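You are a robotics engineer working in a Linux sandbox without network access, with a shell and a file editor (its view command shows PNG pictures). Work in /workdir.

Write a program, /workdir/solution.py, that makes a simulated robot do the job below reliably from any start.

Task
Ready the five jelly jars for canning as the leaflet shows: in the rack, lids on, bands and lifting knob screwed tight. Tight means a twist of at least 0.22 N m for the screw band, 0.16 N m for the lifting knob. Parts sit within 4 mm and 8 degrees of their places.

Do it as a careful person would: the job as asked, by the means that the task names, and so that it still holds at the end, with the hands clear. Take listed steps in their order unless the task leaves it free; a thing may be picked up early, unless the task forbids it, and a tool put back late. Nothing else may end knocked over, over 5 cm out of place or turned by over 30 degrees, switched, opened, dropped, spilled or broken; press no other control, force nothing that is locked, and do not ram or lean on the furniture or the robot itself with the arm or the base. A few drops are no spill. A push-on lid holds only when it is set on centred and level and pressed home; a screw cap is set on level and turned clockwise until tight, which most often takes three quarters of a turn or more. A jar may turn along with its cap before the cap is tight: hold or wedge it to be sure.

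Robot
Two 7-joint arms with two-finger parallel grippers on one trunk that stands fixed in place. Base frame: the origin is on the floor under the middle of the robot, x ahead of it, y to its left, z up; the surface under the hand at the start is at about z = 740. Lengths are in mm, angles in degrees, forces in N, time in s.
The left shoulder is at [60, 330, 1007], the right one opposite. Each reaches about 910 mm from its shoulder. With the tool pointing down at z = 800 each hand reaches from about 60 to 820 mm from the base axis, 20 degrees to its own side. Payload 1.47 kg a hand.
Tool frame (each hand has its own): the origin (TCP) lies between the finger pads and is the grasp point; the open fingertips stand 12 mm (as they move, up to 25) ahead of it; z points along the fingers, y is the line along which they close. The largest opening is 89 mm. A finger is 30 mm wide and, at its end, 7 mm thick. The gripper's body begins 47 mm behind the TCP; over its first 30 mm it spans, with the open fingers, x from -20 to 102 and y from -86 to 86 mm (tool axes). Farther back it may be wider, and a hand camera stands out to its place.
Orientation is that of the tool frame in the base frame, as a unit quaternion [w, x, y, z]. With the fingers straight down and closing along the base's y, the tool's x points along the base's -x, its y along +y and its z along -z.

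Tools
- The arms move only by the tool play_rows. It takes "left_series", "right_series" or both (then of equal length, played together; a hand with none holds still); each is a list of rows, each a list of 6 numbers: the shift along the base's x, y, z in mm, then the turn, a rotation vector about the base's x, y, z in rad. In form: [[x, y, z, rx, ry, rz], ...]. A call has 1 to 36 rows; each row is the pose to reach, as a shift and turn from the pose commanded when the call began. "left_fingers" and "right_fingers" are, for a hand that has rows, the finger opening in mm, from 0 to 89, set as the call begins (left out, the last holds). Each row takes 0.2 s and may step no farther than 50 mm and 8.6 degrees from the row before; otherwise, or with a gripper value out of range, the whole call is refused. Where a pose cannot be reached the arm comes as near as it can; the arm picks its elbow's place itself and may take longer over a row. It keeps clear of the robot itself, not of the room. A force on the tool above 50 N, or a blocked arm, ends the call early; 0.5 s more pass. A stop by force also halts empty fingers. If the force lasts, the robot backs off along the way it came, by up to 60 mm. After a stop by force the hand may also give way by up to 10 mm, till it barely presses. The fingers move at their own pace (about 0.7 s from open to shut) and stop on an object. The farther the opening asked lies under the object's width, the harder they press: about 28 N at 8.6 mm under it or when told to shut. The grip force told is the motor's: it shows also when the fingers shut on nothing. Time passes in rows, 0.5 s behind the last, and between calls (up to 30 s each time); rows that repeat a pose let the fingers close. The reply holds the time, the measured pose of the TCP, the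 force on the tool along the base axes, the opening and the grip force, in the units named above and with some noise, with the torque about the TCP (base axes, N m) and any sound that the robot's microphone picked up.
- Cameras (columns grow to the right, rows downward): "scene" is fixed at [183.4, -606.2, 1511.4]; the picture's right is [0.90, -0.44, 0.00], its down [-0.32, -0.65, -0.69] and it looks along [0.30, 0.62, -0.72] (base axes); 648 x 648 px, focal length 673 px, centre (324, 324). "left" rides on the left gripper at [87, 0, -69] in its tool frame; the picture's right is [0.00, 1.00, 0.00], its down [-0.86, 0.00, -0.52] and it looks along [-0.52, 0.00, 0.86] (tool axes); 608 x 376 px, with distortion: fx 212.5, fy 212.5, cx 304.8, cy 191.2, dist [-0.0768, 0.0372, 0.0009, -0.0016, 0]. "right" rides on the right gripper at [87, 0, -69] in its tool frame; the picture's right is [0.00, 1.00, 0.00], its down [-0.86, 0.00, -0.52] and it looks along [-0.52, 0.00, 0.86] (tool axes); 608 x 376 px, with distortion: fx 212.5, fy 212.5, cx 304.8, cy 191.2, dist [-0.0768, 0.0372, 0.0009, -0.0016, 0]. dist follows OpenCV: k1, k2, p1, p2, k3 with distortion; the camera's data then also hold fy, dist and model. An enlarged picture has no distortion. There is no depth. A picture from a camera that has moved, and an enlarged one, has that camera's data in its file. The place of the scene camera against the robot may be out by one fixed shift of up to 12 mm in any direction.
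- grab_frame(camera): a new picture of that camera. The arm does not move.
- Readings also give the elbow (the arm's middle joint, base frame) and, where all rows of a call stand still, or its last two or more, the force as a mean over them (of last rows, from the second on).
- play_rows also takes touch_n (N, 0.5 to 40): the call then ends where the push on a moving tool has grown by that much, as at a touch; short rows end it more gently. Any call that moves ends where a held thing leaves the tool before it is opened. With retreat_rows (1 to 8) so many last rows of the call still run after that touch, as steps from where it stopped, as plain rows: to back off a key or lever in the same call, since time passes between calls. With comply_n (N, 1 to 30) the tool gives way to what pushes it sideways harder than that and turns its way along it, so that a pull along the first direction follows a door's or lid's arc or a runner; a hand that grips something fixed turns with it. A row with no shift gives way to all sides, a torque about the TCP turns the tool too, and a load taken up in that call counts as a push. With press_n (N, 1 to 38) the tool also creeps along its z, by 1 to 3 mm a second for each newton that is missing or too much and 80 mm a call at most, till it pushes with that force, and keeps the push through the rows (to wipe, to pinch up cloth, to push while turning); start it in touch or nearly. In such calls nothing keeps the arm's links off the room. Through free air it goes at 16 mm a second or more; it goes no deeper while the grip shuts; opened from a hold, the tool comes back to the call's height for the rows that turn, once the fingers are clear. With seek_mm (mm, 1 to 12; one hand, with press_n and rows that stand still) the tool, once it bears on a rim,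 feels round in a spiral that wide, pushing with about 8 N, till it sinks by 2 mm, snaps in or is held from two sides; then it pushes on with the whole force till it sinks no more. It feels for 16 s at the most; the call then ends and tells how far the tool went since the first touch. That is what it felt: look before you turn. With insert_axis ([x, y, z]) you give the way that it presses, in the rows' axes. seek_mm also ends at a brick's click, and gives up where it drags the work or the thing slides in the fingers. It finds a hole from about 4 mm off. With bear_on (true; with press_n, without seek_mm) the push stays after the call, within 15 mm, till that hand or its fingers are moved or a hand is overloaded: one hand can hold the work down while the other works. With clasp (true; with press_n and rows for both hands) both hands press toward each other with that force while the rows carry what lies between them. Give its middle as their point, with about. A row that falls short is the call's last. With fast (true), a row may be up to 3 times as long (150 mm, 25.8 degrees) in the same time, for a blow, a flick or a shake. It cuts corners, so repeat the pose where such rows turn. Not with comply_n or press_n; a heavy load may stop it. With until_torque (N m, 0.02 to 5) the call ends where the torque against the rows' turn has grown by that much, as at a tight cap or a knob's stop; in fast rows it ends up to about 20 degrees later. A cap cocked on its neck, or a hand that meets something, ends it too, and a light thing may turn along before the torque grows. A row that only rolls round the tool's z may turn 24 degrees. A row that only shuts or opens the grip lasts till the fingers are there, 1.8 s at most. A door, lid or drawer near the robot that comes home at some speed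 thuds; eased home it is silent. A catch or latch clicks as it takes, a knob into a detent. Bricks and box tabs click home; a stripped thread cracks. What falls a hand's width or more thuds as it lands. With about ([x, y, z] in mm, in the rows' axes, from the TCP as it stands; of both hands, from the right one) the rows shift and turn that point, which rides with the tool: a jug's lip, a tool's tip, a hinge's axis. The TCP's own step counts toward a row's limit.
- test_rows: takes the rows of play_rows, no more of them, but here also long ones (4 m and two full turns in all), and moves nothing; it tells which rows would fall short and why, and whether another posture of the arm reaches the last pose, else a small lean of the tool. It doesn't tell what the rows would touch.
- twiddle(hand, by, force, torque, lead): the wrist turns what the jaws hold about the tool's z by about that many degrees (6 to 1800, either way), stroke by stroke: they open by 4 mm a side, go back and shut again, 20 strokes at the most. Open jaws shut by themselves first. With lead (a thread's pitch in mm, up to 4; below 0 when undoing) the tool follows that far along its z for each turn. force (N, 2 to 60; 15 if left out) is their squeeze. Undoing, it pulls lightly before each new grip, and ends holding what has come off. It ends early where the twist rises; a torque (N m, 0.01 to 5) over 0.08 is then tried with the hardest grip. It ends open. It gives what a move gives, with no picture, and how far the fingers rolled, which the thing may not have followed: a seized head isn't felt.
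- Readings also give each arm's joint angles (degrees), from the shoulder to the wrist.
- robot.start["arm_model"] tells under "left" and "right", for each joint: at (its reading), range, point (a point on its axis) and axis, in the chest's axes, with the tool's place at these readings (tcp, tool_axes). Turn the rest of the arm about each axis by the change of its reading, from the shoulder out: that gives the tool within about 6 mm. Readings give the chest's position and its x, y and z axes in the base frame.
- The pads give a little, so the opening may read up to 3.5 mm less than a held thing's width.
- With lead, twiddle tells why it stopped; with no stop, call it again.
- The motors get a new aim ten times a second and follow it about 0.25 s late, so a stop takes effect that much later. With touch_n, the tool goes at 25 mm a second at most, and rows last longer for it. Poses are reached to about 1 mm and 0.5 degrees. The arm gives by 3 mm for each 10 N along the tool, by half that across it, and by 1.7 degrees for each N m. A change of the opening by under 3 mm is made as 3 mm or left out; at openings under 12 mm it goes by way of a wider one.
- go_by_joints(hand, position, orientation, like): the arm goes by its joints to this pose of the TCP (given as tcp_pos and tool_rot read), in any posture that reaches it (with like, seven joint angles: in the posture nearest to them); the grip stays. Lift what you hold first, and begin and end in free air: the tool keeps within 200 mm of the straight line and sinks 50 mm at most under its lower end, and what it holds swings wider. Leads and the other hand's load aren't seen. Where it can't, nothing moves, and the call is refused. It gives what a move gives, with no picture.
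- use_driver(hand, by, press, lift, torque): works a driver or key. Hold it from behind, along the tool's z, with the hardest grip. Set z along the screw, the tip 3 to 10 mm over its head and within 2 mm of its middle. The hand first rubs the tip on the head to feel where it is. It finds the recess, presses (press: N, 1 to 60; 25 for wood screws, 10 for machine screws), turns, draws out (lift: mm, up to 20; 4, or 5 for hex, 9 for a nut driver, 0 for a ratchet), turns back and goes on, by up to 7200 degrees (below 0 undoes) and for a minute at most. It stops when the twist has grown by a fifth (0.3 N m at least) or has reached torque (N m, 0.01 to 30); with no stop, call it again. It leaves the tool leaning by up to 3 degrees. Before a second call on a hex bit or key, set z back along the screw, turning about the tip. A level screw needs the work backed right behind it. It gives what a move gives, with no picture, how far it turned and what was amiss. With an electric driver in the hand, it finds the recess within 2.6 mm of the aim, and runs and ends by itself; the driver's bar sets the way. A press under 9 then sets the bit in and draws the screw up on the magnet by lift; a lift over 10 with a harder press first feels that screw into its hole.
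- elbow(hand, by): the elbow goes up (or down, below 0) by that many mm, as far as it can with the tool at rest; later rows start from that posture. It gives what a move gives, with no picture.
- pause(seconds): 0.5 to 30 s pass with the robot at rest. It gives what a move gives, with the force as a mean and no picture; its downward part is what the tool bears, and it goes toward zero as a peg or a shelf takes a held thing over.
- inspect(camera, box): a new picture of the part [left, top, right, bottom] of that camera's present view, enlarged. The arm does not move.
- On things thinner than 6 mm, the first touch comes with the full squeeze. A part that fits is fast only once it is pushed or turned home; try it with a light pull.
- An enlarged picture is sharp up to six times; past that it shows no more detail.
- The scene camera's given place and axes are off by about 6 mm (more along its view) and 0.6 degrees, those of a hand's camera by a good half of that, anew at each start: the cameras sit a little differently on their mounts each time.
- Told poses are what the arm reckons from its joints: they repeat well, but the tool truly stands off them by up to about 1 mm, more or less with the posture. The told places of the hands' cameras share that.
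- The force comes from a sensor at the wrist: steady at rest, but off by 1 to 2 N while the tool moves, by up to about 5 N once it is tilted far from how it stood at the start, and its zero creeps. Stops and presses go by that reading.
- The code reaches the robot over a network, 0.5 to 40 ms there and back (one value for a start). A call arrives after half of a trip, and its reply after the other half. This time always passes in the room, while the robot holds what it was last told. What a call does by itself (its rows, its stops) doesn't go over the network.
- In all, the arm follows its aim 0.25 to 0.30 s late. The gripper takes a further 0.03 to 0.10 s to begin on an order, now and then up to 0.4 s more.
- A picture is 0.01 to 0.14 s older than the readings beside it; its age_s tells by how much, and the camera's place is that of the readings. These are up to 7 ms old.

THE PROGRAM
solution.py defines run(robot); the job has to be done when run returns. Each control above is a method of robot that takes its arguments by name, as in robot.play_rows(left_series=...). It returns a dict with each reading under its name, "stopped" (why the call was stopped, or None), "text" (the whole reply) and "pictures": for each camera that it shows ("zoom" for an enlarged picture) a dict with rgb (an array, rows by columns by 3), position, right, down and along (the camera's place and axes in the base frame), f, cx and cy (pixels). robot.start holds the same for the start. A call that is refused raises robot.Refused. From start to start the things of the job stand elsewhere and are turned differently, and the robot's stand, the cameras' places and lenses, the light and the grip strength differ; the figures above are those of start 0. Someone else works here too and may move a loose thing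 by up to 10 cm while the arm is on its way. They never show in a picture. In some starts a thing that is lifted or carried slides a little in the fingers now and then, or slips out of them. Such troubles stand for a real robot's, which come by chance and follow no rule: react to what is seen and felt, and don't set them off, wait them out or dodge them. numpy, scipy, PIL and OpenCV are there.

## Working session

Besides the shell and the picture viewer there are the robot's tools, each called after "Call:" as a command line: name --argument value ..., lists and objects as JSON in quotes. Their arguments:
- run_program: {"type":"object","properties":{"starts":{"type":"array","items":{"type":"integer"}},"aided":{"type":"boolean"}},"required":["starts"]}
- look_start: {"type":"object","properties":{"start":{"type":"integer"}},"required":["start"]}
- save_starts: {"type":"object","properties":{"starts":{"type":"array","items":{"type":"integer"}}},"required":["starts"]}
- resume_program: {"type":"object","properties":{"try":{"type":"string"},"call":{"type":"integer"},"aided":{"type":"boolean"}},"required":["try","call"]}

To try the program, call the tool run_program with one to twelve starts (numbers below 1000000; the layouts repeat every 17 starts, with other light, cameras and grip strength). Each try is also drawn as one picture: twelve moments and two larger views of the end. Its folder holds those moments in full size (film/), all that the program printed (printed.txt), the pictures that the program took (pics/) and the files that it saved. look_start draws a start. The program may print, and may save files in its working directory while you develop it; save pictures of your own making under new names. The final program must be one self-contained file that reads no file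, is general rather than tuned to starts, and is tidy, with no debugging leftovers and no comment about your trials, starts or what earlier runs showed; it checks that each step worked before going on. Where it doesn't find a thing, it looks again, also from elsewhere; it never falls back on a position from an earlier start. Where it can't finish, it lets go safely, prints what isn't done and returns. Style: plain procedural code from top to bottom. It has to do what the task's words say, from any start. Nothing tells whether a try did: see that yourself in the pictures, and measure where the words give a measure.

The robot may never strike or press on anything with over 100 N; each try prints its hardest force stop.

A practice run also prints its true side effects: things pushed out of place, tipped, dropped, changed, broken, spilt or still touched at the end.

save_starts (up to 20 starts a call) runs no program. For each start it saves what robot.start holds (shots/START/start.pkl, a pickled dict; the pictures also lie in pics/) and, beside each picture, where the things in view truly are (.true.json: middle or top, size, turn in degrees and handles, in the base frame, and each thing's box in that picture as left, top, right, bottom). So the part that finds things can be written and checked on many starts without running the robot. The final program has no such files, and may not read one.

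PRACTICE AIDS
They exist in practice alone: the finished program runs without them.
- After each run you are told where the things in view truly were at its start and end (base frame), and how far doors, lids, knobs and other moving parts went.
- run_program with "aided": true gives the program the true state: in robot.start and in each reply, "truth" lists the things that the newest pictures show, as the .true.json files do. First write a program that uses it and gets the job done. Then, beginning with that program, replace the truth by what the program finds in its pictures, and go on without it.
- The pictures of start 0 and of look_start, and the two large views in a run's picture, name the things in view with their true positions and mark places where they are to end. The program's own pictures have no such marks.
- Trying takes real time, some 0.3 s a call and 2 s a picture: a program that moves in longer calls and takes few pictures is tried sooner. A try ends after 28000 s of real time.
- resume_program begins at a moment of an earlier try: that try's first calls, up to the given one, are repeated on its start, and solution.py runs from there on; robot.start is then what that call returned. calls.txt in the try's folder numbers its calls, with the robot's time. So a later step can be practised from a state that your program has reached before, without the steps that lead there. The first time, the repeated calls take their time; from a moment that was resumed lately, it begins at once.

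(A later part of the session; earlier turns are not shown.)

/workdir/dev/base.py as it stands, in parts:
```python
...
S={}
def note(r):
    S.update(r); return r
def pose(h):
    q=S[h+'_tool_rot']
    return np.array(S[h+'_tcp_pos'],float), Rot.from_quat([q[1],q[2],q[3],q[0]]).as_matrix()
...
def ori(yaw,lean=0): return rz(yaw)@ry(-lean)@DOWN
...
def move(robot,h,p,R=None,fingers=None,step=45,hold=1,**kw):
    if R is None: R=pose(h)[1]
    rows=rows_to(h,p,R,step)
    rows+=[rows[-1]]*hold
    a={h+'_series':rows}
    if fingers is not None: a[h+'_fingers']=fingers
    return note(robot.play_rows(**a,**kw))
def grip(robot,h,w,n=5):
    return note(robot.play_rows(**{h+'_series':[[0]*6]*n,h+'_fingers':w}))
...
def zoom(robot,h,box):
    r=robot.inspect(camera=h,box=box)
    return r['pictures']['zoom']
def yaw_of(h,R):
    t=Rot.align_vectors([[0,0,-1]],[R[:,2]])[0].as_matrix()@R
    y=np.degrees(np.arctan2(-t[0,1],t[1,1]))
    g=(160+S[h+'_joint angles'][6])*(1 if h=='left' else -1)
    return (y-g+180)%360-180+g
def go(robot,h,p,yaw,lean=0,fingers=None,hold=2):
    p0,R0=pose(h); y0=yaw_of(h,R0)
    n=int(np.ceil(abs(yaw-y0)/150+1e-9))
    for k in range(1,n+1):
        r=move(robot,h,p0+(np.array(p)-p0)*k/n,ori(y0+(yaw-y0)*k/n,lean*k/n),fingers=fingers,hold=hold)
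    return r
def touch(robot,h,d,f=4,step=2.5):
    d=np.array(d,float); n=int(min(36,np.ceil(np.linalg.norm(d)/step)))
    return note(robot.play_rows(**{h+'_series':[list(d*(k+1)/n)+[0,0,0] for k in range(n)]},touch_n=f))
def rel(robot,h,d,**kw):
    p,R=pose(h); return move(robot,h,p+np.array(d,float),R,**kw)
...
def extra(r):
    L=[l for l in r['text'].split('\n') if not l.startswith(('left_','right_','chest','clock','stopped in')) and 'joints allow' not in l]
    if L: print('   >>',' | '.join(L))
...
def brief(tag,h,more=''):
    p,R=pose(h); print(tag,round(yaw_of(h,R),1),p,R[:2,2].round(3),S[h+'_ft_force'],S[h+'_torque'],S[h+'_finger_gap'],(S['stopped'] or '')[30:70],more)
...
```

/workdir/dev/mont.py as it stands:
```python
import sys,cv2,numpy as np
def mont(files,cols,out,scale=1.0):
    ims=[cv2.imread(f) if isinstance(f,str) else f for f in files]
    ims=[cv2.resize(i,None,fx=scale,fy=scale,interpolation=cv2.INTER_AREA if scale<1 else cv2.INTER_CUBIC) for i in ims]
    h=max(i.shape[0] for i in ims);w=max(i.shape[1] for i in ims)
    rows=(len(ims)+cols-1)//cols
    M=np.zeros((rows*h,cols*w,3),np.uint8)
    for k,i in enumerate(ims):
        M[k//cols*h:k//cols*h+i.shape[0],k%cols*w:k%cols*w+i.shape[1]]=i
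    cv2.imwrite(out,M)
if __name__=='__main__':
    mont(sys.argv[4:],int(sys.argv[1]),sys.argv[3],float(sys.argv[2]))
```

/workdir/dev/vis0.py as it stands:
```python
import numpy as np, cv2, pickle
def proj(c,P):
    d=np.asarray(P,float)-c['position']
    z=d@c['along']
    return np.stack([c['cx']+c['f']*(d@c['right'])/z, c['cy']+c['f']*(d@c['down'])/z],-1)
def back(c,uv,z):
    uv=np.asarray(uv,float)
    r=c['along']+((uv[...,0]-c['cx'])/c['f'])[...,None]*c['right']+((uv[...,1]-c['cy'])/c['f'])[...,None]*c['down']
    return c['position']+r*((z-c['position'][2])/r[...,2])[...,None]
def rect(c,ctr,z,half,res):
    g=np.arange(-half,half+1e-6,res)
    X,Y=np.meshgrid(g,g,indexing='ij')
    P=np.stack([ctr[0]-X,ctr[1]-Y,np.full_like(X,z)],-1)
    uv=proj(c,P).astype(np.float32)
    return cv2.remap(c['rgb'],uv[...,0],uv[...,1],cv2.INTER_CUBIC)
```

```bash
cd /workdir; cat > tmp/kn.py <<'E'
import sys; sys.path.insert(0,'dev')
from vis0 import *
O=pickle.load(open('runs/004_start4/exp1.pkl','rb'))
print(type(O), len(O))
for k,o in (O.items() if isinstance(O,dict) else enumerate(O)):
    c=o if isinstance(o,dict) else [x for x in o if isinstance(x,dict)][0]
    print(k,c['position'].round(0),c['f'],back(c,[238,137],770).round(1),back(c,[260,160],770).round(1))
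E
python3 tmp/kn.py; tail -5 runs/016_start4/calls.txt; python3 - <<'E'
import cv2
im=cv2.imread('/workdir/shots/7/pics/000_scene.png'); im2=cv2.imread('/workdir/shots/7/pics/000_left.png')
import sys; sys.path.insert(0,'/workdir/dev')
from mont import mont
mont([im,im2],2,'/workdir/tmp/m.png')
E
```

```text
<class 'list'> 8
0 [472.  41. 998.] 240.5 [537.3 -21.2 770. ] [560.4  -2.4 770. ]
1 [520. 119. 999.] 240.5 [492.1  33.2 770. ] [519.   20.3 770. ]
2 [530. -39. 999.] 240.5 [612.2   1.2 770. ] [602.5  29.5 770. ]
3 [441. 311. 938.] 321.9 [508.7 274.5 770. ] [522.9 285.6 770. ]
4 [466. 213. 939.] 321.9 [532.1 176.4 770. ] [546.2 187.6 770. ]
5 [311. 482. 899.] 321.9 [361.7 453.3 770. ] [372.6 461.8 770. ]
6 [311. 482. 899.] 205.2 [347.6 440.7 770. ] [363.1 452.8 770. ]
7 [ 470. -101.  889.] 321.9 [ 497.7 -147.8  770. ] [ 510.3 -145.9  770. ]
69 120.3 s play_rows
70 122.5 s play_rows
71 123.6 s play_rows
72 123.7 s grab_frame
73 123.7 s inspect
```

View /workdir/tmp/m.png

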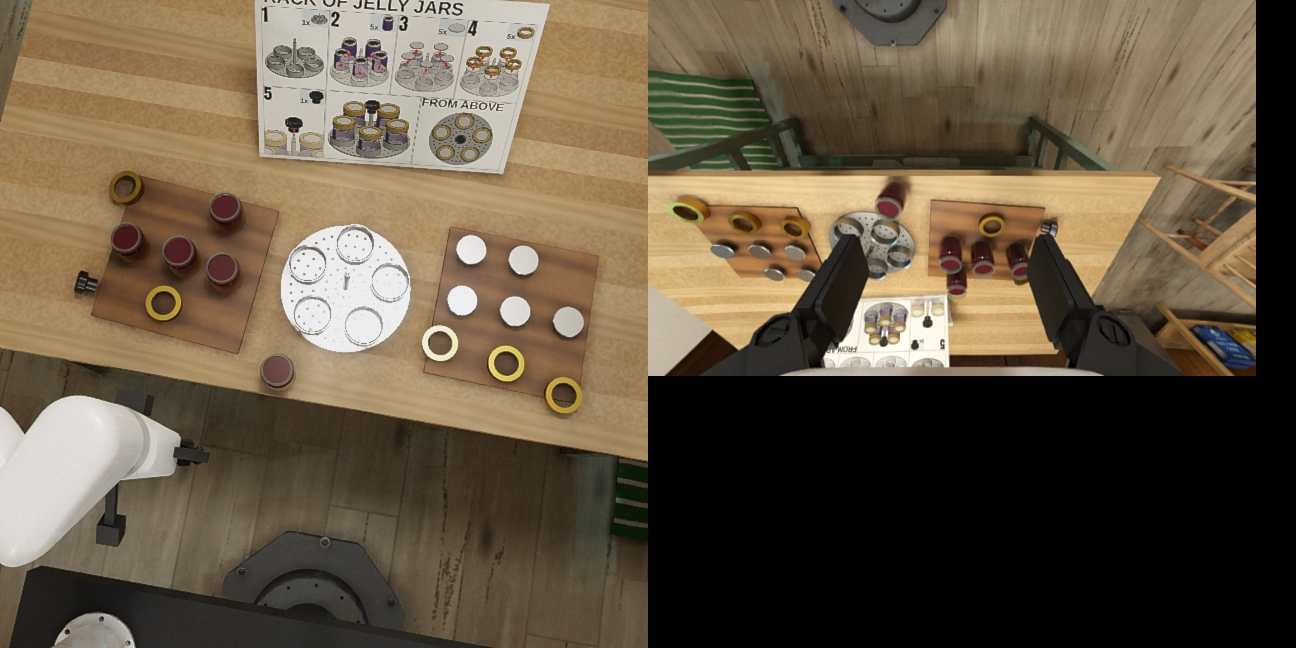

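```bash
cd /workdir; cat dev/base.py - > solution.py <<'E'
def aim(robot,h,P,half):
    p,R=pose(h); C=R@np.array([[0,1,0],[-.856,0,-.5169],[-.5169,0,.856]]).T
    d=(np.array(P)-p-R@[87,0,-69])@C; u=304+212*d[0]/d[2]; v=190+212*d[1]/d[2]; s=212*half/d[2]
    return zoom(robot,h,[int(u-s),int(v-s*.62),int(u+s),int(v+s*.62)]),(p,R)
def run(robot):
    note(robot.start); h='left'; O=[]
    K=np.array([361.5,453.5,760])
    for yaw,lean,z in ((180,0,800),(90,0,800),(0,0,800),(270,0,800)):
        R=ori(yaw,lean)
        go(robot,h,[*K[:2],860],yaw,fingers=85); move(robot,h,[*K[:2],z],R,hold=3)
        O.append(aim(robot,h,K,60))
    go(robot,h,[*K[:2],860],180)
    R=ori(180,-35); move(robot,h,K+[-40,0,110],R); move(robot,h,K+[-40,0,50],R,hold=3); O.append(aim(robot,h,K,60))
    move(robot,h,K+[-40,0,110],R); move(robot,h,[*K[:2],830],ori(180),fingers=0,hold=4)
    touch(robot,h,[0,0,-45],f=3,step=1.5); brief('top',h)
    rel(robot,h,[0,0,30]); rel(robot,h,[0,70,0]); touch(robot,h,[0,0,-50],f=3,step=1.5); touch(robot,h,[0,0,-30],f=3,step=1.5); brief('table',h)
    move(robot,h,[*K[:2]+[0,70],860]); move(robot,h,[*K[:2],860])
    pickle.dump(O,open('knob.pkl','wb'))
E
```

```text
(no output)
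```

Call:
resume_program --try "runs/016_start4" --call 71 --aided true

```text
start 4: the program ran to its end; ended at 180 s after 26 calls; force stops 0; side effects: none; picture: runs/017_start4/film.png
truly, at the start (base frame, mm): canner rack middle [560.0, 40.0, 799.0], turned -90.0 degrees; plum jelly jar middle [530.0, 398.0, 783.0], turned -90.0 degrees; flat jar lid middle [547.0, -146.0, 763.0], turned -100.0 degrees; plum jelly jar middle [530.0, 310.0, 783.0], turned -90.0 degrees; flat jar lid middle [531.0, -233.0, 763.0], turned -100.0 degrees; plum jelly jar middle [541.0, 492.0, 776.0], turned -43.0 degrees; flat jar lid middle [515.0, -319.0, 763.0], turned -100.0 degrees; plum jelly jar middle [420.0, 337.0, 783.0], turned 50.0 degrees; flat jar lid middle [633.0, -162.0, 763.0], turned -100.0 degrees; plum jelly jar middle [649.0, 200.0, 783.0], turned 153.0 degrees; flat jar lid middle [617.0, -249.0, 763.0], turned -100.0 degrees; screw band middle [406.0, -23.0, 748.0], turned -179.0 degrees; screw band middle [385.0, -206.0, 752.0], turned 46.0 degrees; screw band middle [588.0, -367.0, 755.0], turned 77.0 degrees; screw band middle [554.0, 212.0, 755.0], turned -60.0 degrees; screw band middle [674.0, 350.0, 752.0], turned 51.0 degrees
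truly, at the end (base frame, mm): canner rack middle [561.0, 39.0, 799.0], turned -153.0 degrees; plum jelly jar middle [634.0, 49.0, 782.0], turned -171.0 degrees; flat jar lid middle [547.0, -146.0, 763.0], turned -100.0 degrees; plum jelly jar middle [511.0, -13.0, 782.0], turned -135.0 degrees; flat jar lid middle [531.0, -233.0, 763.0], turned -100.0 degrees; plum jelly jar middle [571.0, 111.0, 782.0], turned -52.0 degrees; flat jar lid middle [515.0, -319.0, 763.0], turned -100.0 degrees; plum jelly jar middle [496.0, 70.0, 782.0], turned -68.0 degrees; flat jar lid middle [633.0, -162.0, 763.0], turned -100.0 degrees; plum jelly jar middle [595.0, -28.0, 782.0], turned 20.0 degrees; flat jar lid middle [617.0, -249.0, 763.0], turned -100.0 degrees; screw band middle [406.0, -23.0, 748.0], turned -179.0 degrees; screw band middle [385.0, -206.0, 752.0], turned 46.0 degrees; screw band middle [588.0, -367.0, 755.0], turned 77.0 degrees; screw band middle [554.0, 212.0, 755.0], turned -60.0 degrees; screw band middle [674.0, 350.0, 752.0], turned 51.0 degrees
top 180.1 [361.1 453.9 795.6] [0.002 0.004] [0.2, -0.2, 1.1] [0.04, 0.06, -0.02] 0.0  the force on the tool changed by as muc 
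table 180.0 [361.2 523.8 763.4] [0.002 0.004] [-0.2, 0.1, 0.8] [-0.02, -0.02, 0.0] 0.0  the force on the tool changed by as muc
```

```bash
cd /workdir; python3 dev/mont.py 3 0.8 tmp/m.png runs/017_start4/pics/*zoom.png
```

```text
(no output)
```

View /workdir/tmp/m.png

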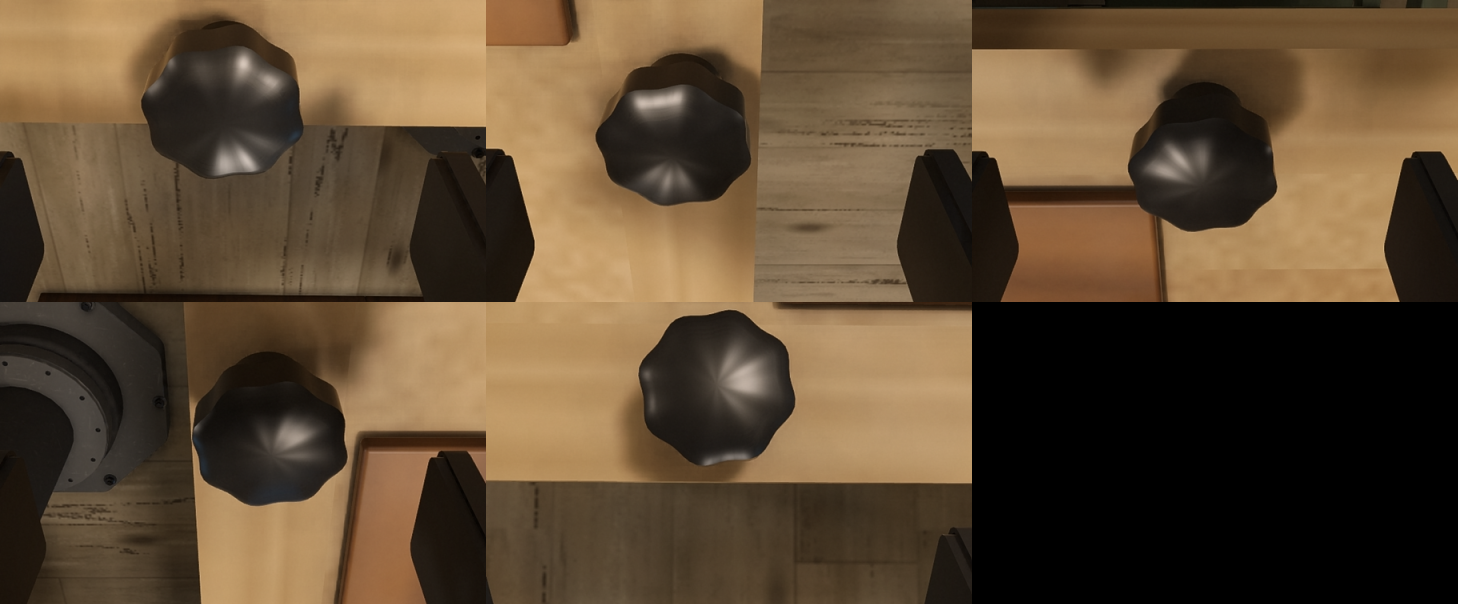

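```bash
cd /workdir; python3 - <<'E'
import sys; sys.path.insert(0,'dev')
from vis0 import *
O=pickle.load(open('runs/017_start4/knob.pkl','rb'))
P=[back(c,np.array(uv)/.8,770) for (c,_),uv in zip(O,[(222,112),(187,146),(230,174),(270,143)])]
print(np.round(P,1),np.mean(P,0))
E
tail -2 runs/017_start4/calls.txt
```

```text
[[380.2 459.9 770. ]
 [373.6 444.5 770. ]
 [358.3 451.1 770. ]
 [365.7 466.1 770. ]] [369.44045729 455.37644477 770.        ]
96 178.4 s play_rows
97 179.6 s play_rows
```

```bash
cd /workdir; cat dev/base.py - > solution.py <<'E'
def aim(robot,h,P,half):
    p,R=pose(h); C=R@np.array([[0,1,0],[-.856,0,-.5169],[-.5169,0,.856]]).T
    d=(np.array(P)-p-R@[87,0,-69])@C; u=304+212*d[0]/d[2]; v=190+212*d[1]/d[2]; s=212*half/d[2]
    return zoom(robot,h,[int(u-s),int(v-s*.62),int(u+s),int(v+s*.62)]),(p,R)
def quat(R):
    x,y,z,w=Rot.from_matrix(R).as_quat(); return [float(w),float(x),float(y),float(z)]
def run(robot):
    note(robot.start); h='left'; g='right'; O=[]
    K=np.array([369.4,455.4,760])
    move(robot,h,[*K[:2],830],ori(180),fingers=62); move(robot,h,[*K[:2],777],step=15,hold=2); grip(robot,h,0); brief('grip',h)
    rel(robot,h,[0,0,100]); O.append(aim(robot,h,pose(h)[0]+[0,0,-10],50))
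    go(robot,h,[480,100,960],240)
    R=ori(180,-77)
    r=note(robot.go_by_joints(hand=g,position=[380,40,920],orientation=quat(R),like=[20,52,45,120,-130,93,145])); extra(r)
    move(robot,h,[561,39,930],ori(240),hold=3); move(robot,g,[440,39,830],R,fingers=85,hold=3)
    O.append(aim(robot,g,[561,39,890],70))
    move(robot,h,[561,39,905],ori(240),hold=3)
    touch(robot,h,[0,0,-30],f=3,step=1); brief('touch',h); O.append(aim(robot,g,[561,39,865],50))
    pickle.dump(O,open('knob2.pkl','wb'))
    for k in range(4):
        extra(note(robot.play_rows(left_series=[[0,0,0,0,0,-np.radians(10*j)] for j in (1,2,3,3,3)],press_n=6))); brief('t',h)
    O.append(aim(robot,g,[561,39,865],50))
    pickle.dump(O,open('knob2.pkl','wb'))
E
```

```text
(no output)
```

Call:
resume_program --try "runs/017_start4" --call 97 --aided true

```text
start 4: the program ran to its end; ended at 210 s after 18 calls; force stops 0; side effects: jelly knob is still touched; picture: runs/018_start4/film.png
truly, at the start (base frame, mm): canner rack middle [560.0, 40.0, 799.0], turned -90.0 degrees; plum jelly jar middle [530.0, 398.0, 783.0], turned -90.0 degrees; flat jar lid middle [547.0, -146.0, 763.0], turned -100.0 degrees; plum jelly jar middle [530.0, 310.0, 783.0], turned -90.0 degrees; flat jar lid middle [531.0, -233.0, 763.0], turned -100.0 degrees; plum jelly jar middle [541.0, 492.0, 776.0], turned -43.0 degrees; flat jar lid middle [515.0, -319.0, 763.0], turned -100.0 degrees; plum jelly jar middle [420.0, 337.0, 783.0], turned 50.0 degrees; flat jar lid middle [633.0, -162.0, 763.0], turned -100.0 degrees; plum jelly jar middle [649.0, 200.0, 783.0], turned 153.0 degrees; flat jar lid middle [617.0, -249.0, 763.0], turned -100.0 degrees; screw band middle [406.0,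 -23.0, 748.0], turned -179.0 degrees; screw band middle [385.0, -206.0, 752.0], turned 46.0 degrees; screw band middle [588.0, -367.0, 755.0], turned 77.0 degrees; screw band middle [554.0, 212.0, 755.0], turned -60.0 degrees; screw band middle [674.0, 350.0, 752.0], turned 51.0 degrees
truly, at the end (base frame, mm): canner rack middle [562.0, 39.0, 799.0], turned -153.0 degrees; plum jelly jar middle [635.0, 49.0, 782.0], turned -171.0 degrees; flat jar lid middle [547.0, -146.0, 763.0], turned -100.0 degrees; plum jelly jar middle [511.0, -13.0, 782.0], turned -135.0 degrees; flat jar lid middle [531.0, -233.0, 763.0], turned -100.0 degrees; plum jelly jar middle [572.0, 111.0, 782.0], turned -52.0 degrees; flat jar lid middle [515.0, -319.0, 763.0], turned -100.0 degrees; plum jelly jar middle [496.0, 71.0, 782.0], turned -68.0 degrees; flat jar lid middle [633.0, -162.0, 763.0], turned -100.0 degrees; plum jelly jar middle [595.0, -28.0, 782.0], turned 20.0 degrees; flat jar lid middle [617.0, -249.0, 763.0], turned -100.0 degrees; screw band middle [406.0, -23.0, 748.0], turned -179.0 degrees; screw band middle [385.0, -206.0, 752.0], turned 46.0 degrees; screw band middle [588.0, -367.0, 755.0], turned 77.0 degrees; screw band middle [554.0, 212.0, 755.0], turned -60.0 degrees; screw band middle [674.0, 350.0, 752.0], turned 51.0 degrees
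grip 180.1 [369.3 455.1 777.6] [-0.002 -0.   ] [-0.7, -0.2, 0.7] [0.03, -0.1, -0.01] 39.0  
touch 240.0 [560.5  38.  894.8] [0.002 0.001] [-0.6, -0.8, -0.4] [-0.08, -0.05, -0.01] 39.0  the force on the tool changed by as muc 
t 209.9 [559.7  38.9 890.8] [-0.001 -0.002] [-5.6, 1.5, 6.4] [0.05, 0.02, 0.04] 39.0  
t 180.2 [559.4  39.9 890.6] [-0.002 -0.004] [-5.5, 2.2, 6.0] [0.03, 0.02, 0.02] 39.0  
t 150.1 [560.   40.8 890.5] [-0.007 -0.004] [-6.0, 3.3, 6.5] [-0.02, 0.04, 0.0] 39.0  
t 120.3 [560.6  41.5 890.4] [-0.006 -0.003] [-4.3, 4.5, 5.0] [0.03, 0.21, 0.01] 39.0
```

```bash
cd /workdir; python3 dev/mont.py 2 1 tmp/m.png runs/018_start4/pics/*zoom.png
```

```text
(no output)
```

View /workdir/tmp/m.png

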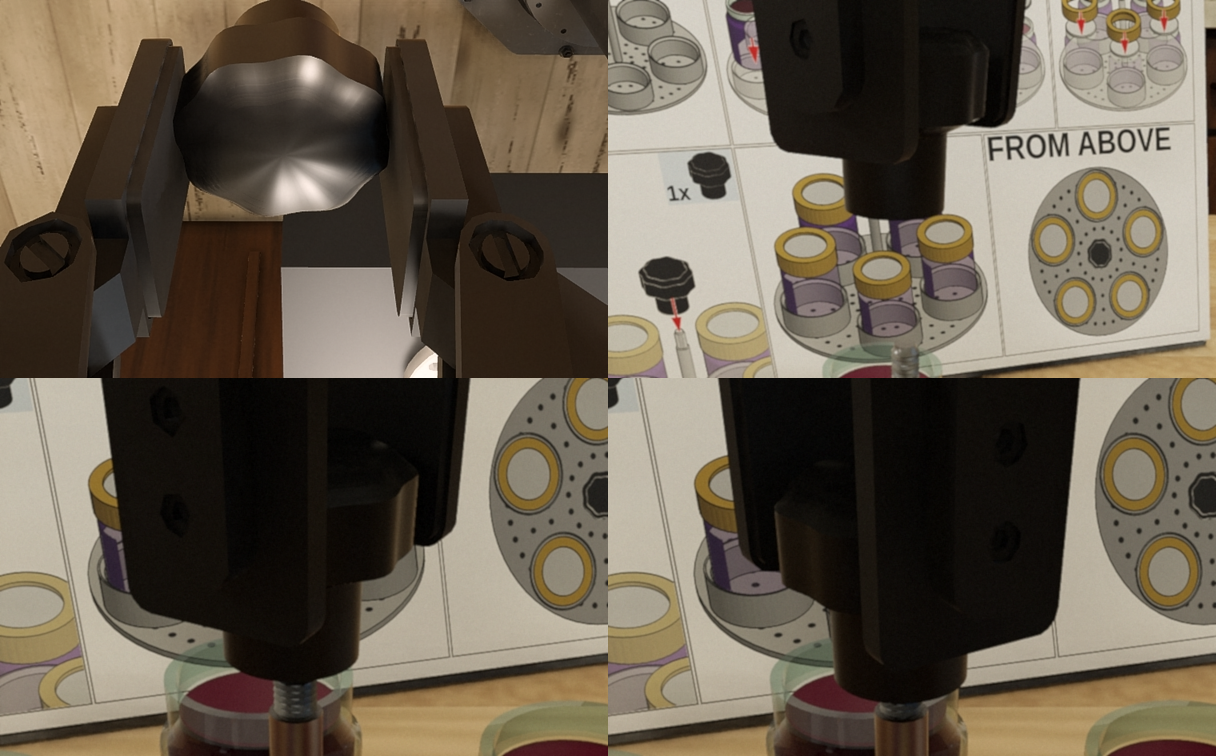

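```bash
cd /workdir; tail -3 runs/018_start4/calls.txt; cat dev/base.py - > solution.py <<'E'
def aim(robot,h,P,half):
    p,R=pose(h); C=R@np.array([[0,1,0],[-.856,0,-.5169],[-.5169,0,.856]]).T
    d=(np.array(P)-p-R@[87,0,-69])@C; u=304+212*d[0]/d[2]; v=190+212*d[1]/d[2]; s=212*half/d[2]
    return zoom(robot,h,[int(u-s),int(v-s*.62),int(u+s),int(v+s*.62)]),(p,R)
def run(robot):
    note(robot.start); h='left'; g='right'; O=[]
    rel(robot,g,[-120,0,0])
    done=False
    for s in range(4):
        grip(robot,h,52,3); y=yaw_of(h,pose(h)[1]); p=pose(h)[0]
        go(robot,h,[562,39.5,p[2]],y+180); grip(robot,h,0,4); brief('regrip',h)
        for k in range(6):
            r=note(robot.play_rows(left_series=[[0,0,0,0,0,-np.radians(10*j)] for j in (1,2,3,3,3)],press_n=6,until_torque=.3)); extra(r); brief('t',h)
            if r['stopped']: done=True; break
        if done: break
    for k in range(5):
        r=note(robot.play_rows(left_series=[[0,0,0,0,0,-np.radians(j)] for j in (1,2,2,2,2)])); brief('u',h)
    rel(robot,g,[120,0,0])
    O.append(aim(robot,g,[561,39,865],50))
E
```

```text
113 208.0 s play_rows
114 209.6 s play_rows
115 209.6 s inspect
```

Call:
resume_program --try "runs/018_start4" --call 114 --aided true

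```text
start 4: the program ran to its end; ended at 298 s after 48 calls; force stops 0; side effects: jelly knob is still touched; picture: runs/019_start4/film.png
truly, at the start (base frame, mm): canner rack middle [560.0, 40.0, 799.0], turned -90.0 degrees; plum jelly jar middle [530.0, 398.0, 783.0], turned -90.0 degrees; flat jar lid middle [547.0, -146.0, 763.0], turned -100.0 degrees; plum jelly jar middle [530.0, 310.0, 783.0], turned -90.0 degrees; flat jar lid middle [531.0, -233.0, 763.0], turned -100.0 degrees; plum jelly jar middle [541.0, 492.0, 776.0], turned -43.0 degrees; flat jar lid middle [515.0, -319.0, 763.0], turned -100.0 degrees; plum jelly jar middle [420.0, 337.0, 783.0], turned 50.0 degrees; flat jar lid middle [633.0, -162.0, 763.0], turned -100.0 degrees; plum jelly jar middle [649.0, 200.0, 783.0], turned 153.0 degrees; flat jar lid middle [617.0, -249.0, 763.0], turned -100.0 degrees; screw band middle [406.0, -23.0, 748.0], turned -179.0 degrees; screw band middle [385.0, -206.0, 752.0], turned 46.0 degrees; screw band middle [588.0, -367.0, 755.0], turned 77.0 degrees; screw band middle [554.0, 212.0, 755.0], turned -60.0 degrees; screw band middle [674.0, 350.0, 752.0], turned 51.0 degrees
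truly, at the end (base frame, mm): canner rack middle [563.0, 38.0, 799.0], turned -153.0 degrees; plum jelly jar middle [636.0, 49.0, 782.0], turned -171.0 degrees; flat jar lid middle [547.0, -146.0, 763.0], turned -100.0 degrees; plum jelly jar middle [512.0, -14.0, 782.0], turned -135.0 degrees; flat jar lid middle [531.0, -233.0, 763.0], turned -100.0 degrees; plum jelly jar middle [573.0, 110.0, 782.0], turned -52.0 degrees; flat jar lid middle [515.0, -319.0, 763.0], turned -100.0 degrees; plum jelly jar middle [497.0, 70.0, 782.0], turned -68.0 degrees; flat jar lid middle [633.0, -162.0, 763.0], turned -100.0 degrees; plum jelly jar middle [596.0, -28.0, 782.0], turned 20.0 degrees; flat jar lid middle [617.0, -249.0, 763.0], turned -100.0 degrees; screw band middle [406.0, -23.0, 748.0], turned -179.0 degrees; screw band middle [385.0, -206.0, 752.0], turned 46.0 degrees; screw band middle [588.0, -367.0, 755.0], turned 77.0 degrees; screw band middle [554.0, 212.0, 755.0], turned -60.0 degrees; screw band middle [674.0, 350.0, 752.0], turned 51.0 degrees
 [ 0.    -0.002] [-3.8, 1.3, 7.0] [0.1, 0.06, 0.03] 39.0  
t 150.2 [562.2  39.6 890.1] [-0.001 -0.004] [-2.9, 1.0, 5.2] [0.07, 0.04, 0.02] 39.0  
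t 120.1 [562.2  39.5 889.9] [-0.004 -0.002] [-2.9, 1.0, 5.4] [0.1, 0.04, 0.02] 39.0  
regrip 300.1 [562.   39.3 889.9] [0. 0.] [-0.3, -0.1, 0.6] [0.04, -0.02, 0.01] 39.0  
t 270.2 [562.   39.3 889.7] [-0.003 -0.   ] [-3.1, 1.7, 7.4] [0.07, 0.02, 0.03] 39.0  
t 240.2 [561.9  39.3 889.6] [-0.002 -0.001] [-2.3, 0.8, 5.5] [0.13, 0.07, 0.02] 39.0  
t 210.3 [561.8  39.4 889.4] [-0.002 -0.001] [-2.9, 2.0, 6.9] [0.07, 0.07, 0.03] 39.0  
t 179.9 [561.8  39.5 889.2] [-0.002  0.   ] [-1.9, 1.3, 5.1] [0.02, 0.05, 0.03] 39.0  
t 150.1 [561.8  39.5 889.1] [-0.002  0.001] [-1.7, 1.6, 5.0] [0.03, 0.04, 0.03] 39.0  
t 120.3 [562.   39.8 889.2] [ 0.002 -0.004] [-2.6, 1.3, 6.8] [0.06, 0.09, 0.02] 39.0  
regrip 300.3 [562.4  39.2 889.8] [-0.    -0.004] [-0.3, -0.1, 0.7] [0.02, -0.03, -0.01] 39.0  
t 270.0 [562.2  39.1 889.6] [-0.003 -0.003] [-3.3, 2.2, 6.7] [0.03, 0.08, 0.02] 39.0  
t 240.3 [562.1  39.3 889.5] [-0.003 -0.002] [-3.0, 1.9, 5.2] [0.03, 0.02, 0.01] 39.0  
t 210.1 [562.   39.3 889.3] [-0.004 -0.001] [-3.1, 2.2, 6.3] [0.05, 0.11, 0.03] 39.0  
t 180.0 [561.9  39.5 889.2] [-0.002  0.002] [-4.2, 2.3, 5.6] [0.02, 0.08, 0.03] 39.0  
t 150.3 [562.   39.6 889. ] [-0.002  0.001] [-2.4, 1.6, 5.3] [-0.01, 0.01, 0.03] 39.0  
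t 120.3 [562.1  39.7 888.7] [ 0. -0.] [-3.0, 1.6, 6.4] [0.07, 0.06, 0.04] 39.0  
regrip 300.7 [562.5  39.6 889. ] [-0.    -0.004] [-0.2, 0.2, 0.8] [-0.03, -0.01, 0.0] 39.0  
t 270.6 [562.5  39.6 888.8] [-0.001 -0.001] [-2.7, 1.2, 5.3] [0.06, 0.06, 0.03] 39.0  
t 240.7 [562.6  39.6 888.6] [-0.003 -0.002] [-3.7, 1.5, 7.2] [0.1, 0.02, 0.01] 39.0  
t 210.6 [562.6  39.5 888.5] [-0.004 -0.001] [-3.0, 1.9, 6.8] [0.04, 0.07, 0.03] 39.0  
t 180.7 [562.4  39.5 888.2] [-0.002  0.002] [-2.9, 1.2, 6.9] [0.13, 0.06, 0.03] 39.0  
t 150.5 [562.4  39.5 888.1] [-0.004  0.001] [-2.9, 1.8, 6.9] [0.07, 0.03, 0.02] 39.0  
t 120.7 [562.3  39.5 887.9] [-0.002  0.001] [-2.6, 1.9, 7.0] [0.09, 0.07, 0.03] 39.0  
u 118.5 [562.4  39.4 887.9] [-0.002  0.001] [-2.8, 1.8, 7.0] [0.05, 0.06, 0.04] 39.0  
u 116.4 [562.4  39.4 887.9] [-0.001  0.003] [-3.0, 1.2, 7.0] [0.1, 0.04, 0.03] 39.0  
u 114.7 [562.4  39.4 887.9] [-0.002  0.001] [-3.0, 1.4, 6.8] [0.07, 0.05, 0.04] 39.0  
u 112.6 [562.4  39.4 887.9] [-0.002  0.001] [-3.0, 1.8, 6.7] [0.04, 0.03, 0.03] 39.0  
u 110.4 [562.4  39.4 887.9] [-0.     0.003] [-2.5, 1.8, 6.7] [0.07, 0.08, 0.02] 39.0
```

```bash
cd /workdir; tail -3 runs/019_start4/calls.txt; cat dev/base.py - > solution.py <<'E'
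def aim(robot,h,P,half):
    p,R=pose(h); C=R@np.array([[0,1,0],[-.856,0,-.5169],[-.5169,0,.856]]).T
    d=(np.array(P)-p-R@[87,0,-69])@C; u=304+212*d[0]/d[2]; v=190+212*d[1]/d[2]; s=212*half/d[2]
    return zoom(robot,h,[int(u-s),int(v-s*.62),int(u+s),int(v+s*.62)]),(p,R)
def run(robot):
    note(robot.start); h='left'; g='right'; O=[]
    aim(robot,g,[561,39,865],50)
    rel(robot,g,[-120,0,0])
    done=False
    for s in range(4):
        grip(robot,h,52,3); y=yaw_of(h,pose(h)[1]); p=pose(h)[0]
        go(robot,h,[562.5,39,p[2]],y+180); grip(robot,h,0,4); brief('regrip',h)
        r=note(robot.play_rows(left_series=[[0,0,0,0,0,-np.radians(12*j)] for j in range(1,16)],press_n=4,until_torque=.12)); extra(r); brief('t',h)
        if r['stopped']: done=True; break
    for k in range(8):
        r=note(robot.play_rows(left_series=[[0,0,0,0,0,-np.radians(j)] for j in (1,2,2,2,2)])); brief('u',h)
        if S['left_torque'][2]>.4: break
    rel(robot,g,[120,0,0])
    O.append(aim(robot,g,[561,39,865],50))
E
```

```text
160 296.7 s play_rows
161 298.1 s play_rows
162 298.1 s inspect
```

Call:
resume_program --try "runs/019_start4" --call 161 --aided true

```text
start 4: the program ran to its end; ended at 370 s after 32 calls; force stops 0; side effects: jelly knob is still touched; picture: runs/020_start4/film.png
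truly, at the start (base frame, mm): canner rack middle [560.0, 40.0, 799.0], turned -90.0 degrees; plum jelly jar middle [530.0, 398.0, 783.0], turned -90.0 degrees; flat jar lid middle [547.0, -146.0, 763.0], turned -100.0 degrees; plum jelly jar middle [530.0, 310.0, 783.0], turned -90.0 degrees; flat jar lid middle [531.0, -233.0, 763.0], turned -100.0 degrees; plum jelly jar middle [541.0, 492.0, 776.0], turned -43.0 degrees; flat jar lid middle [515.0, -319.0, 763.0], turned -100.0 degrees; plum jelly jar middle [420.0, 337.0, 783.0], turned 50.0 degrees; flat jar lid middle [633.0, -162.0, 763.0], turned -100.0 degrees; plum jelly jar middle [649.0, 200.0, 783.0], turned 153.0 degrees; flat jar lid middle [617.0, -249.0, 763.0], turned -100.0 degrees; screw band middle [406.0, -23.0, 748.0], turned -179.0 degrees; screw band middle [385.0, -206.0, 752.0], turned 46.0 degrees; screw band middle [588.0, -367.0, 755.0], turned 77.0 degrees; screw band middle [554.0, 212.0, 755.0], turned -60.0 degrees; screw band middle [674.0, 350.0, 752.0], turned 51.0 degrees
truly, at the end (base frame, mm): canner rack middle [563.0, 38.0, 799.0], turned -153.0 degrees; plum jelly jar middle [636.0, 48.0, 782.0], turned -171.0 degrees; flat jar lid middle [547.0, -146.0, 763.0], turned -100.0 degrees; plum jelly jar middle [512.0, -14.0, 782.0], turned -135.0 degrees; flat jar lid middle [531.0, -233.0, 763.0], turned -100.0 degrees; plum jelly jar middle [573.0, 110.0, 782.0], turned -52.0 degrees; flat jar lid middle [515.0, -319.0, 763.0], turned -100.0 degrees; plum jelly jar middle [497.0, 70.0, 782.0], turned -68.0 degrees; flat jar lid middle [633.0, -162.0, 763.0], turned -100.0 degrees; plum jelly jar middle [596.0, -29.0, 782.0], turned 19.0 degrees; flat jar lid middle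 [617.0, -249.0, 763.0], turned -100.0 degrees; screw band middle [406.0, -23.0, 748.0], turned -179.0 degrees; screw band middle [385.0, -206.0, 752.0], turned 46.0 degrees; screw band middle [588.0, -367.0, 755.0], turned 77.0 degrees; screw band middle [554.0, 212.0, 755.0], turned -60.0 degrees; screw band middle [674.0, 350.0, 752.0], turned 51.0 degrees
regrip 290.4 [562.6  38.8 888.1] [-0.002 -0.003] [0.6, 0.6, 0.8] [-0.03, -0.05, -0.01] 39.0  
t 110.4 [562.   39.7 887.2] [-0.002  0.001] [-2.7, 2.9, 3.3] [-0.04, -0.09, 0.03] 39.0  
regrip 290.4 [562.3  39.3 887.3] [-0.003 -0.   ] [0.1, 0.2, 1.1] [0.0, -0.03, 0.0] 39.0  
t 110.2 [562.5  38.9 886.4] [-0.002  0.001] [-0.9, 0.7, 4.0] [-0.01, 0.08, 0.03] 39.0  
regrip 290.4 [562.4  38.8 884.9] [-0.005  0.006] [0.0, 0.2, 0.6] [-0.02, -0.02, -0.01] 39.0  
t 110.4 [562.3  39.3 884.1] [ 0.003 -0.002] [-1.4, 2.7, 4.2] [0.09, 0.04, 0.04] 39.0  
regrip 290.4 [562.6  39.  884. ] [-0.004  0.001] [0.2, 0.1, 0.3] [-0.01, 0.03, -0.01] 39.0  
t 110.2 [562.3  39.3 883. ] [0.001 0.002] [-2.1, 1.5, 5.0] [0.05, 0.1, 0.04] 39.0  
u 108.0 [562.3  39.3 883. ] [0.001 0.002] [-2.1, 1.5, 5.1] [0.07, 0.08, 0.04] 39.0  
u 106.0 [562.3  39.3 883. ] [0.003 0.   ] [-2.3, 1.3, 5.3] [0.09, 0.09, 0.03] 39.0  
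u 104.3 [562.4  39.3 883. ] [0.001 0.002] [-2.5, 1.2, 5.2] [0.07, 0.08, 0.03] 39.0  
u 102.2 [562.4  39.3 883. ] [0.003 0.   ] [-2.1, 1.3, 5.3] [0.04, 0.13, 0.02] 39.0  
u 100.2 [562.4  39.3 883. ] [0.003 0.   ] [-2.5, 1.7, 5.1] [0.02, 0.06, 0.02] 39.0  
u 98.1 [562.4  39.3 883. ] [0.003 0.   ] [-2.0, 2.0, 5.4] [0.0, 0.11, 0.02] 39.0  
u 96.0 [562.4  39.3 883. ] [0.003 0.   ] [-1.9, 1.8, 5.3] [0.0, 0.14, 0.02] 39.0  
u 94.2 [562.5  39.3 882.9] [0.003 0.   ] [-2.2, 1.3, 5.5] [0.04, 0.13, 0.02] 39.0
```

```bash
cd /workdir; python3 dev/mont.py 2 1 tmp/m.png runs/020_start4/pics/*zoom.png
```

```text
(no output)
```

View /workdir/tmp/m.png

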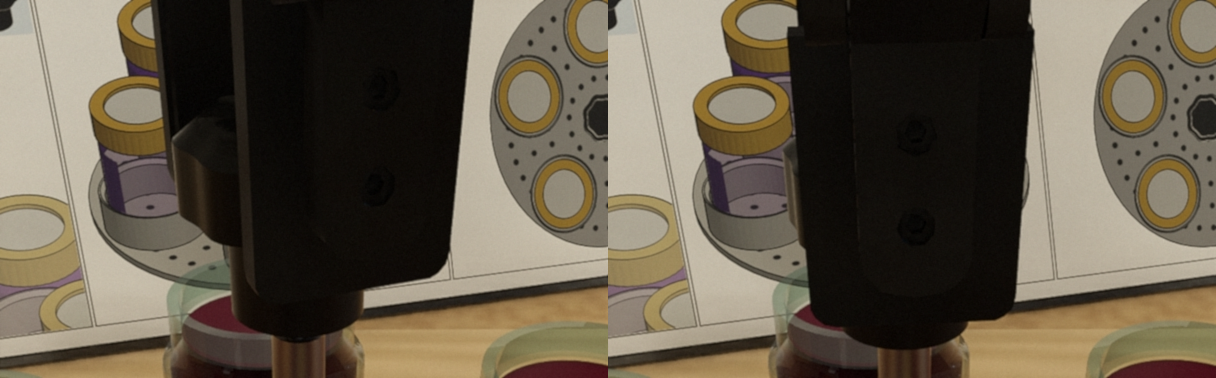

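```bash
cd /workdir; python3 - <<'E'
import cv2,glob,json,numpy as np,sys
sys.path.insert(0,'dev'); from mont import mont
F=sorted(glob.glob('runs/018_start4/pics/*zoom.png'))[2:]+sorted(glob.glob('runs/020_start4/pics/*zoom.png'))
L=[]
for f in F:
    im=cv2.imread(f); print(f,{k:v for k,v in json.load(open(f[:-3]+'json')).items() if k in('position','f','cx','cy','along')})
    im=(255*(im/255.)**.45).astype(np.uint8)
    L.append(cv2.resize(im[60:378,140:440],None,fx=1.3,fy=1.3,interpolation=cv2.INTER_CUBIC))
mont(L,4,'tmp/m.png')
E
```

```text
runs/018_start4/pics/138_zoom.png {'position': [392.7, 39.4, 928.0], 'along': [0.7181, -0.0012, -0.696], 'f': 965.8, 'cx': 311.3, 'cy': 620.6}
runs/018_start4/pics/144_zoom.png {'position': [392.6, 39.5, 928.1], 'along': [0.7182, -0.0013, -0.6958], 'f': 965.8, 'cx': 308.9, 'cy': 620.6}
runs/020_start4/pics/200_zoom.png {'position': [392.8, 39.2, 928.0], 'along': [0.7184, -0.0022, -0.6957], 'f': 965.8, 'cx': 313.6, 'cy': 620.6}
runs/020_start4/pics/235_zoom.png {'position': [392.6, 39.3, 928.0], 'along': [0.7185, -0.002, -0.6956], 'f': 965.8, 'cx': 308.9, 'cy': 620.6}
```

View /workdir/tmp/m.png

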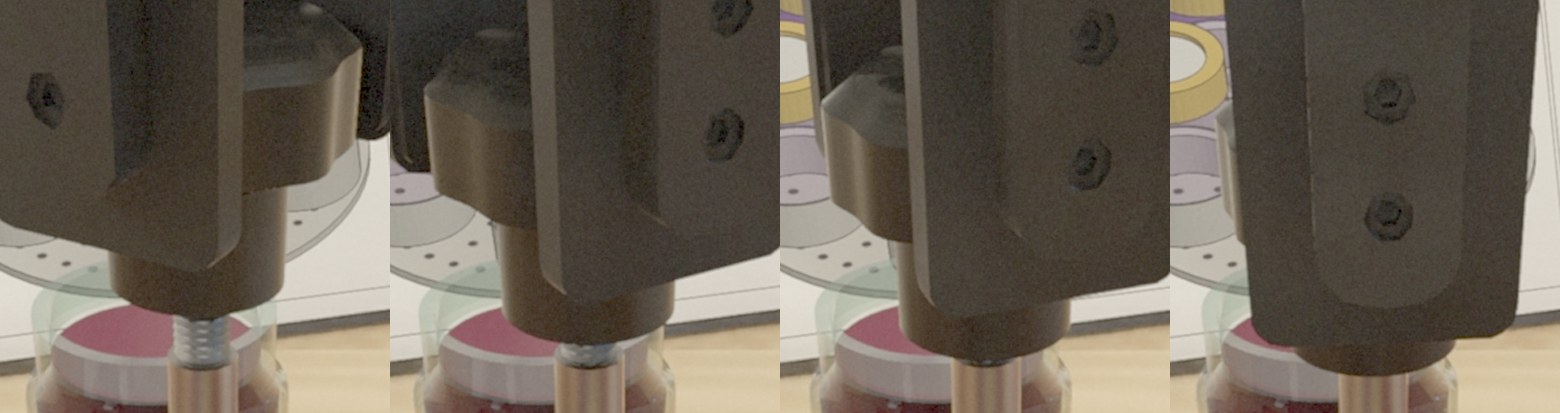

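```bash
cd /workdir; tail -3 runs/020_start4/calls.txt; cat dev/base.py - > solution.py <<'E'
def aim(robot,h,P,half):
    p,R=pose(h); C=R@np.array([[0,1,0],[-.856,0,-.5169],[-.5169,0,.856]]).T
    d=(np.array(P)-p-R@[87,0,-69])@C; u=304+212*d[0]/d[2]; v=190+212*d[1]/d[2]; s=212*half/d[2]
    return zoom(robot,h,[int(u-s),int(v-s*.62),int(u+s),int(v+s*.62)]),(p,R)
def run(robot):
    note(robot.start); h='left'; g='right'; O=[]
    rel(robot,g,[-120,0,0])
    grip(robot,h,52,3); go(robot,h,[562.6,38.6,887],200)
    t=S['clock']
    r=note(robot.twiddle(hand=h,by=900,force=20,torque=.25,lead=1.25)); extra(r); brief('tw',h,S['clock']-t); print(r['stopped'],[k for k in r if not k.startswith(('left','right'))])
    grip(robot,h,0,5); brief('g',h)
    for k in range(8):
        r=note(robot.play_rows(left_series=[[0,0,0,0,0,-np.radians(j)] for j in (1,2,2,2,2)])); brief('u',h)
        if S['left_torque'][2]>.4: break
    rel(robot,g,[120,0,0])
    O.append(aim(robot,g,[561,39,865],50))
E
```

```text
191 368.2 s play_rows
192 369.6 s play_rows
193 369.6 s inspect
```

Call:
resume_program --try "runs/020_start4" --call 192 --aided true

```text
start 4: the program ran to its end; ended at 427 s after 12 calls; force stops 0; side effects: jelly knob is still touched; picture: runs/021_start4/film.png
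truly, at the start (base frame, mm): canner rack middle [560.0, 40.0, 799.0], turned -90.0 degrees; plum jelly jar middle [530.0, 398.0, 783.0], turned -90.0 degrees; flat jar lid middle [547.0, -146.0, 763.0], turned -100.0 degrees; plum jelly jar middle [530.0, 310.0, 783.0], turned -90.0 degrees; flat jar lid middle [531.0, -233.0, 763.0], turned -100.0 degrees; plum jelly jar middle [541.0, 492.0, 776.0], turned -43.0 degrees; flat jar lid middle [515.0, -319.0, 763.0], turned -100.0 degrees; plum jelly jar middle [420.0, 337.0, 783.0], turned 50.0 degrees; flat jar lid middle [633.0, -162.0, 763.0], turned -100.0 degrees; plum jelly jar middle [649.0, 200.0, 783.0], turned 153.0 degrees; flat jar lid middle [617.0, -249.0, 763.0], turned -100.0 degrees; screw band middle [406.0, -23.0, 748.0], turned -179.0 degrees; screw band middle [385.0, -206.0, 752.0], turned 46.0 degrees; screw band middle [588.0, -367.0, 755.0], turned 77.0 degrees; screw band middle [554.0, 212.0, 755.0], turned -60.0 degrees; screw band middle [674.0, 350.0, 752.0], turned 51.0 degrees
truly, at the end (base frame, mm): canner rack middle [563.0, 38.0, 799.0], turned -165.0 degrees; plum jelly jar middle [637.0, 34.0, 782.0], turned 178.0 degrees; flat jar lid middle [547.0, -146.0, 763.0], turned -100.0 degrees; plum jelly jar middle [502.0, -3.0, 782.0], turned -146.0 degrees; flat jar lid middle [531.0, -233.0, 763.0], turned -100.0 degrees; plum jelly jar middle [588.0, 107.0, 782.0], turned -64.0 degrees; flat jar lid middle [515.0, -319.0, 763.0], turned -100.0 degrees; plum jelly jar middle [505.0, 83.0, 782.0], turned -79.0 degrees; flat jar lid middle [633.0, -162.0, 763.0], turned -100.0 degrees; plum jelly jar middle [582.0, -33.0, 782.0], turned 8.0 degrees; flat jar lid middle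 [617.0, -249.0, 763.0], turned -100.0 degrees; screw band middle [406.0, -23.0, 748.0], turned -179.0 degrees; screw band middle [385.0, -206.0, 752.0], turned 46.0 degrees; screw band middle [588.0, -367.0, 755.0], turned 77.0 degrees; screw band middle [554.0, 212.0, 755.0], turned -60.0 degrees; screw band middle [674.0, 350.0, 752.0], turned 51.0 degrees
   >> fingers rolled: 549.0 | strokes: 5 | stopped: the twist at the wrist rose to the torque asked for
tw 29.4 [562.8  39.3 881.9] [-0.007 -0.006] [-0.1, 0.0, 0.9] [-0.02, 0.01, 0.0] 58.2  the torque asked for 39.19999999999999
the twist at the wrist rose to the torque asked for ['stopped', 'text', 'clock', 'chest position', 'chest axes', 'fingers rolled', 'strokes', 'truth', 'pictures']
g 29.4 [562.8  39.3 882. ] [-0.007 -0.004] [-0.2, -0.1, 0.7] [0.0, 0.0, -0.01] 40.0  
u 27.9 [562.8  39.3 882. ] [-0.007 -0.004] [-0.2, -0.2, 0.6] [-0.01, 0.03, 0.25] 40.0  
u 25.8 [562.8  39.3 882. ] [-0.007 -0.004] [0.1, -0.1, 0.6] [-0.02, 0.06, 0.29] 40.0  
u 24.0 [562.8  39.2 882. ] [-0.007 -0.004] [0.0, -0.1, 0.5] [0.0, 0.03, 0.25] 40.0  
u 21.9 [562.8  39.2 882. ] [-0.007 -0.003] [0.1, -0.1, 0.2] [0.01, 0.05, 0.3] 40.0  
u 20.3 [562.9  39.5 882. ] [-0.008 -0.003] [0.0, 0.1, 0.6] [-0.02, 0.05, 0.6] 40.0
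```

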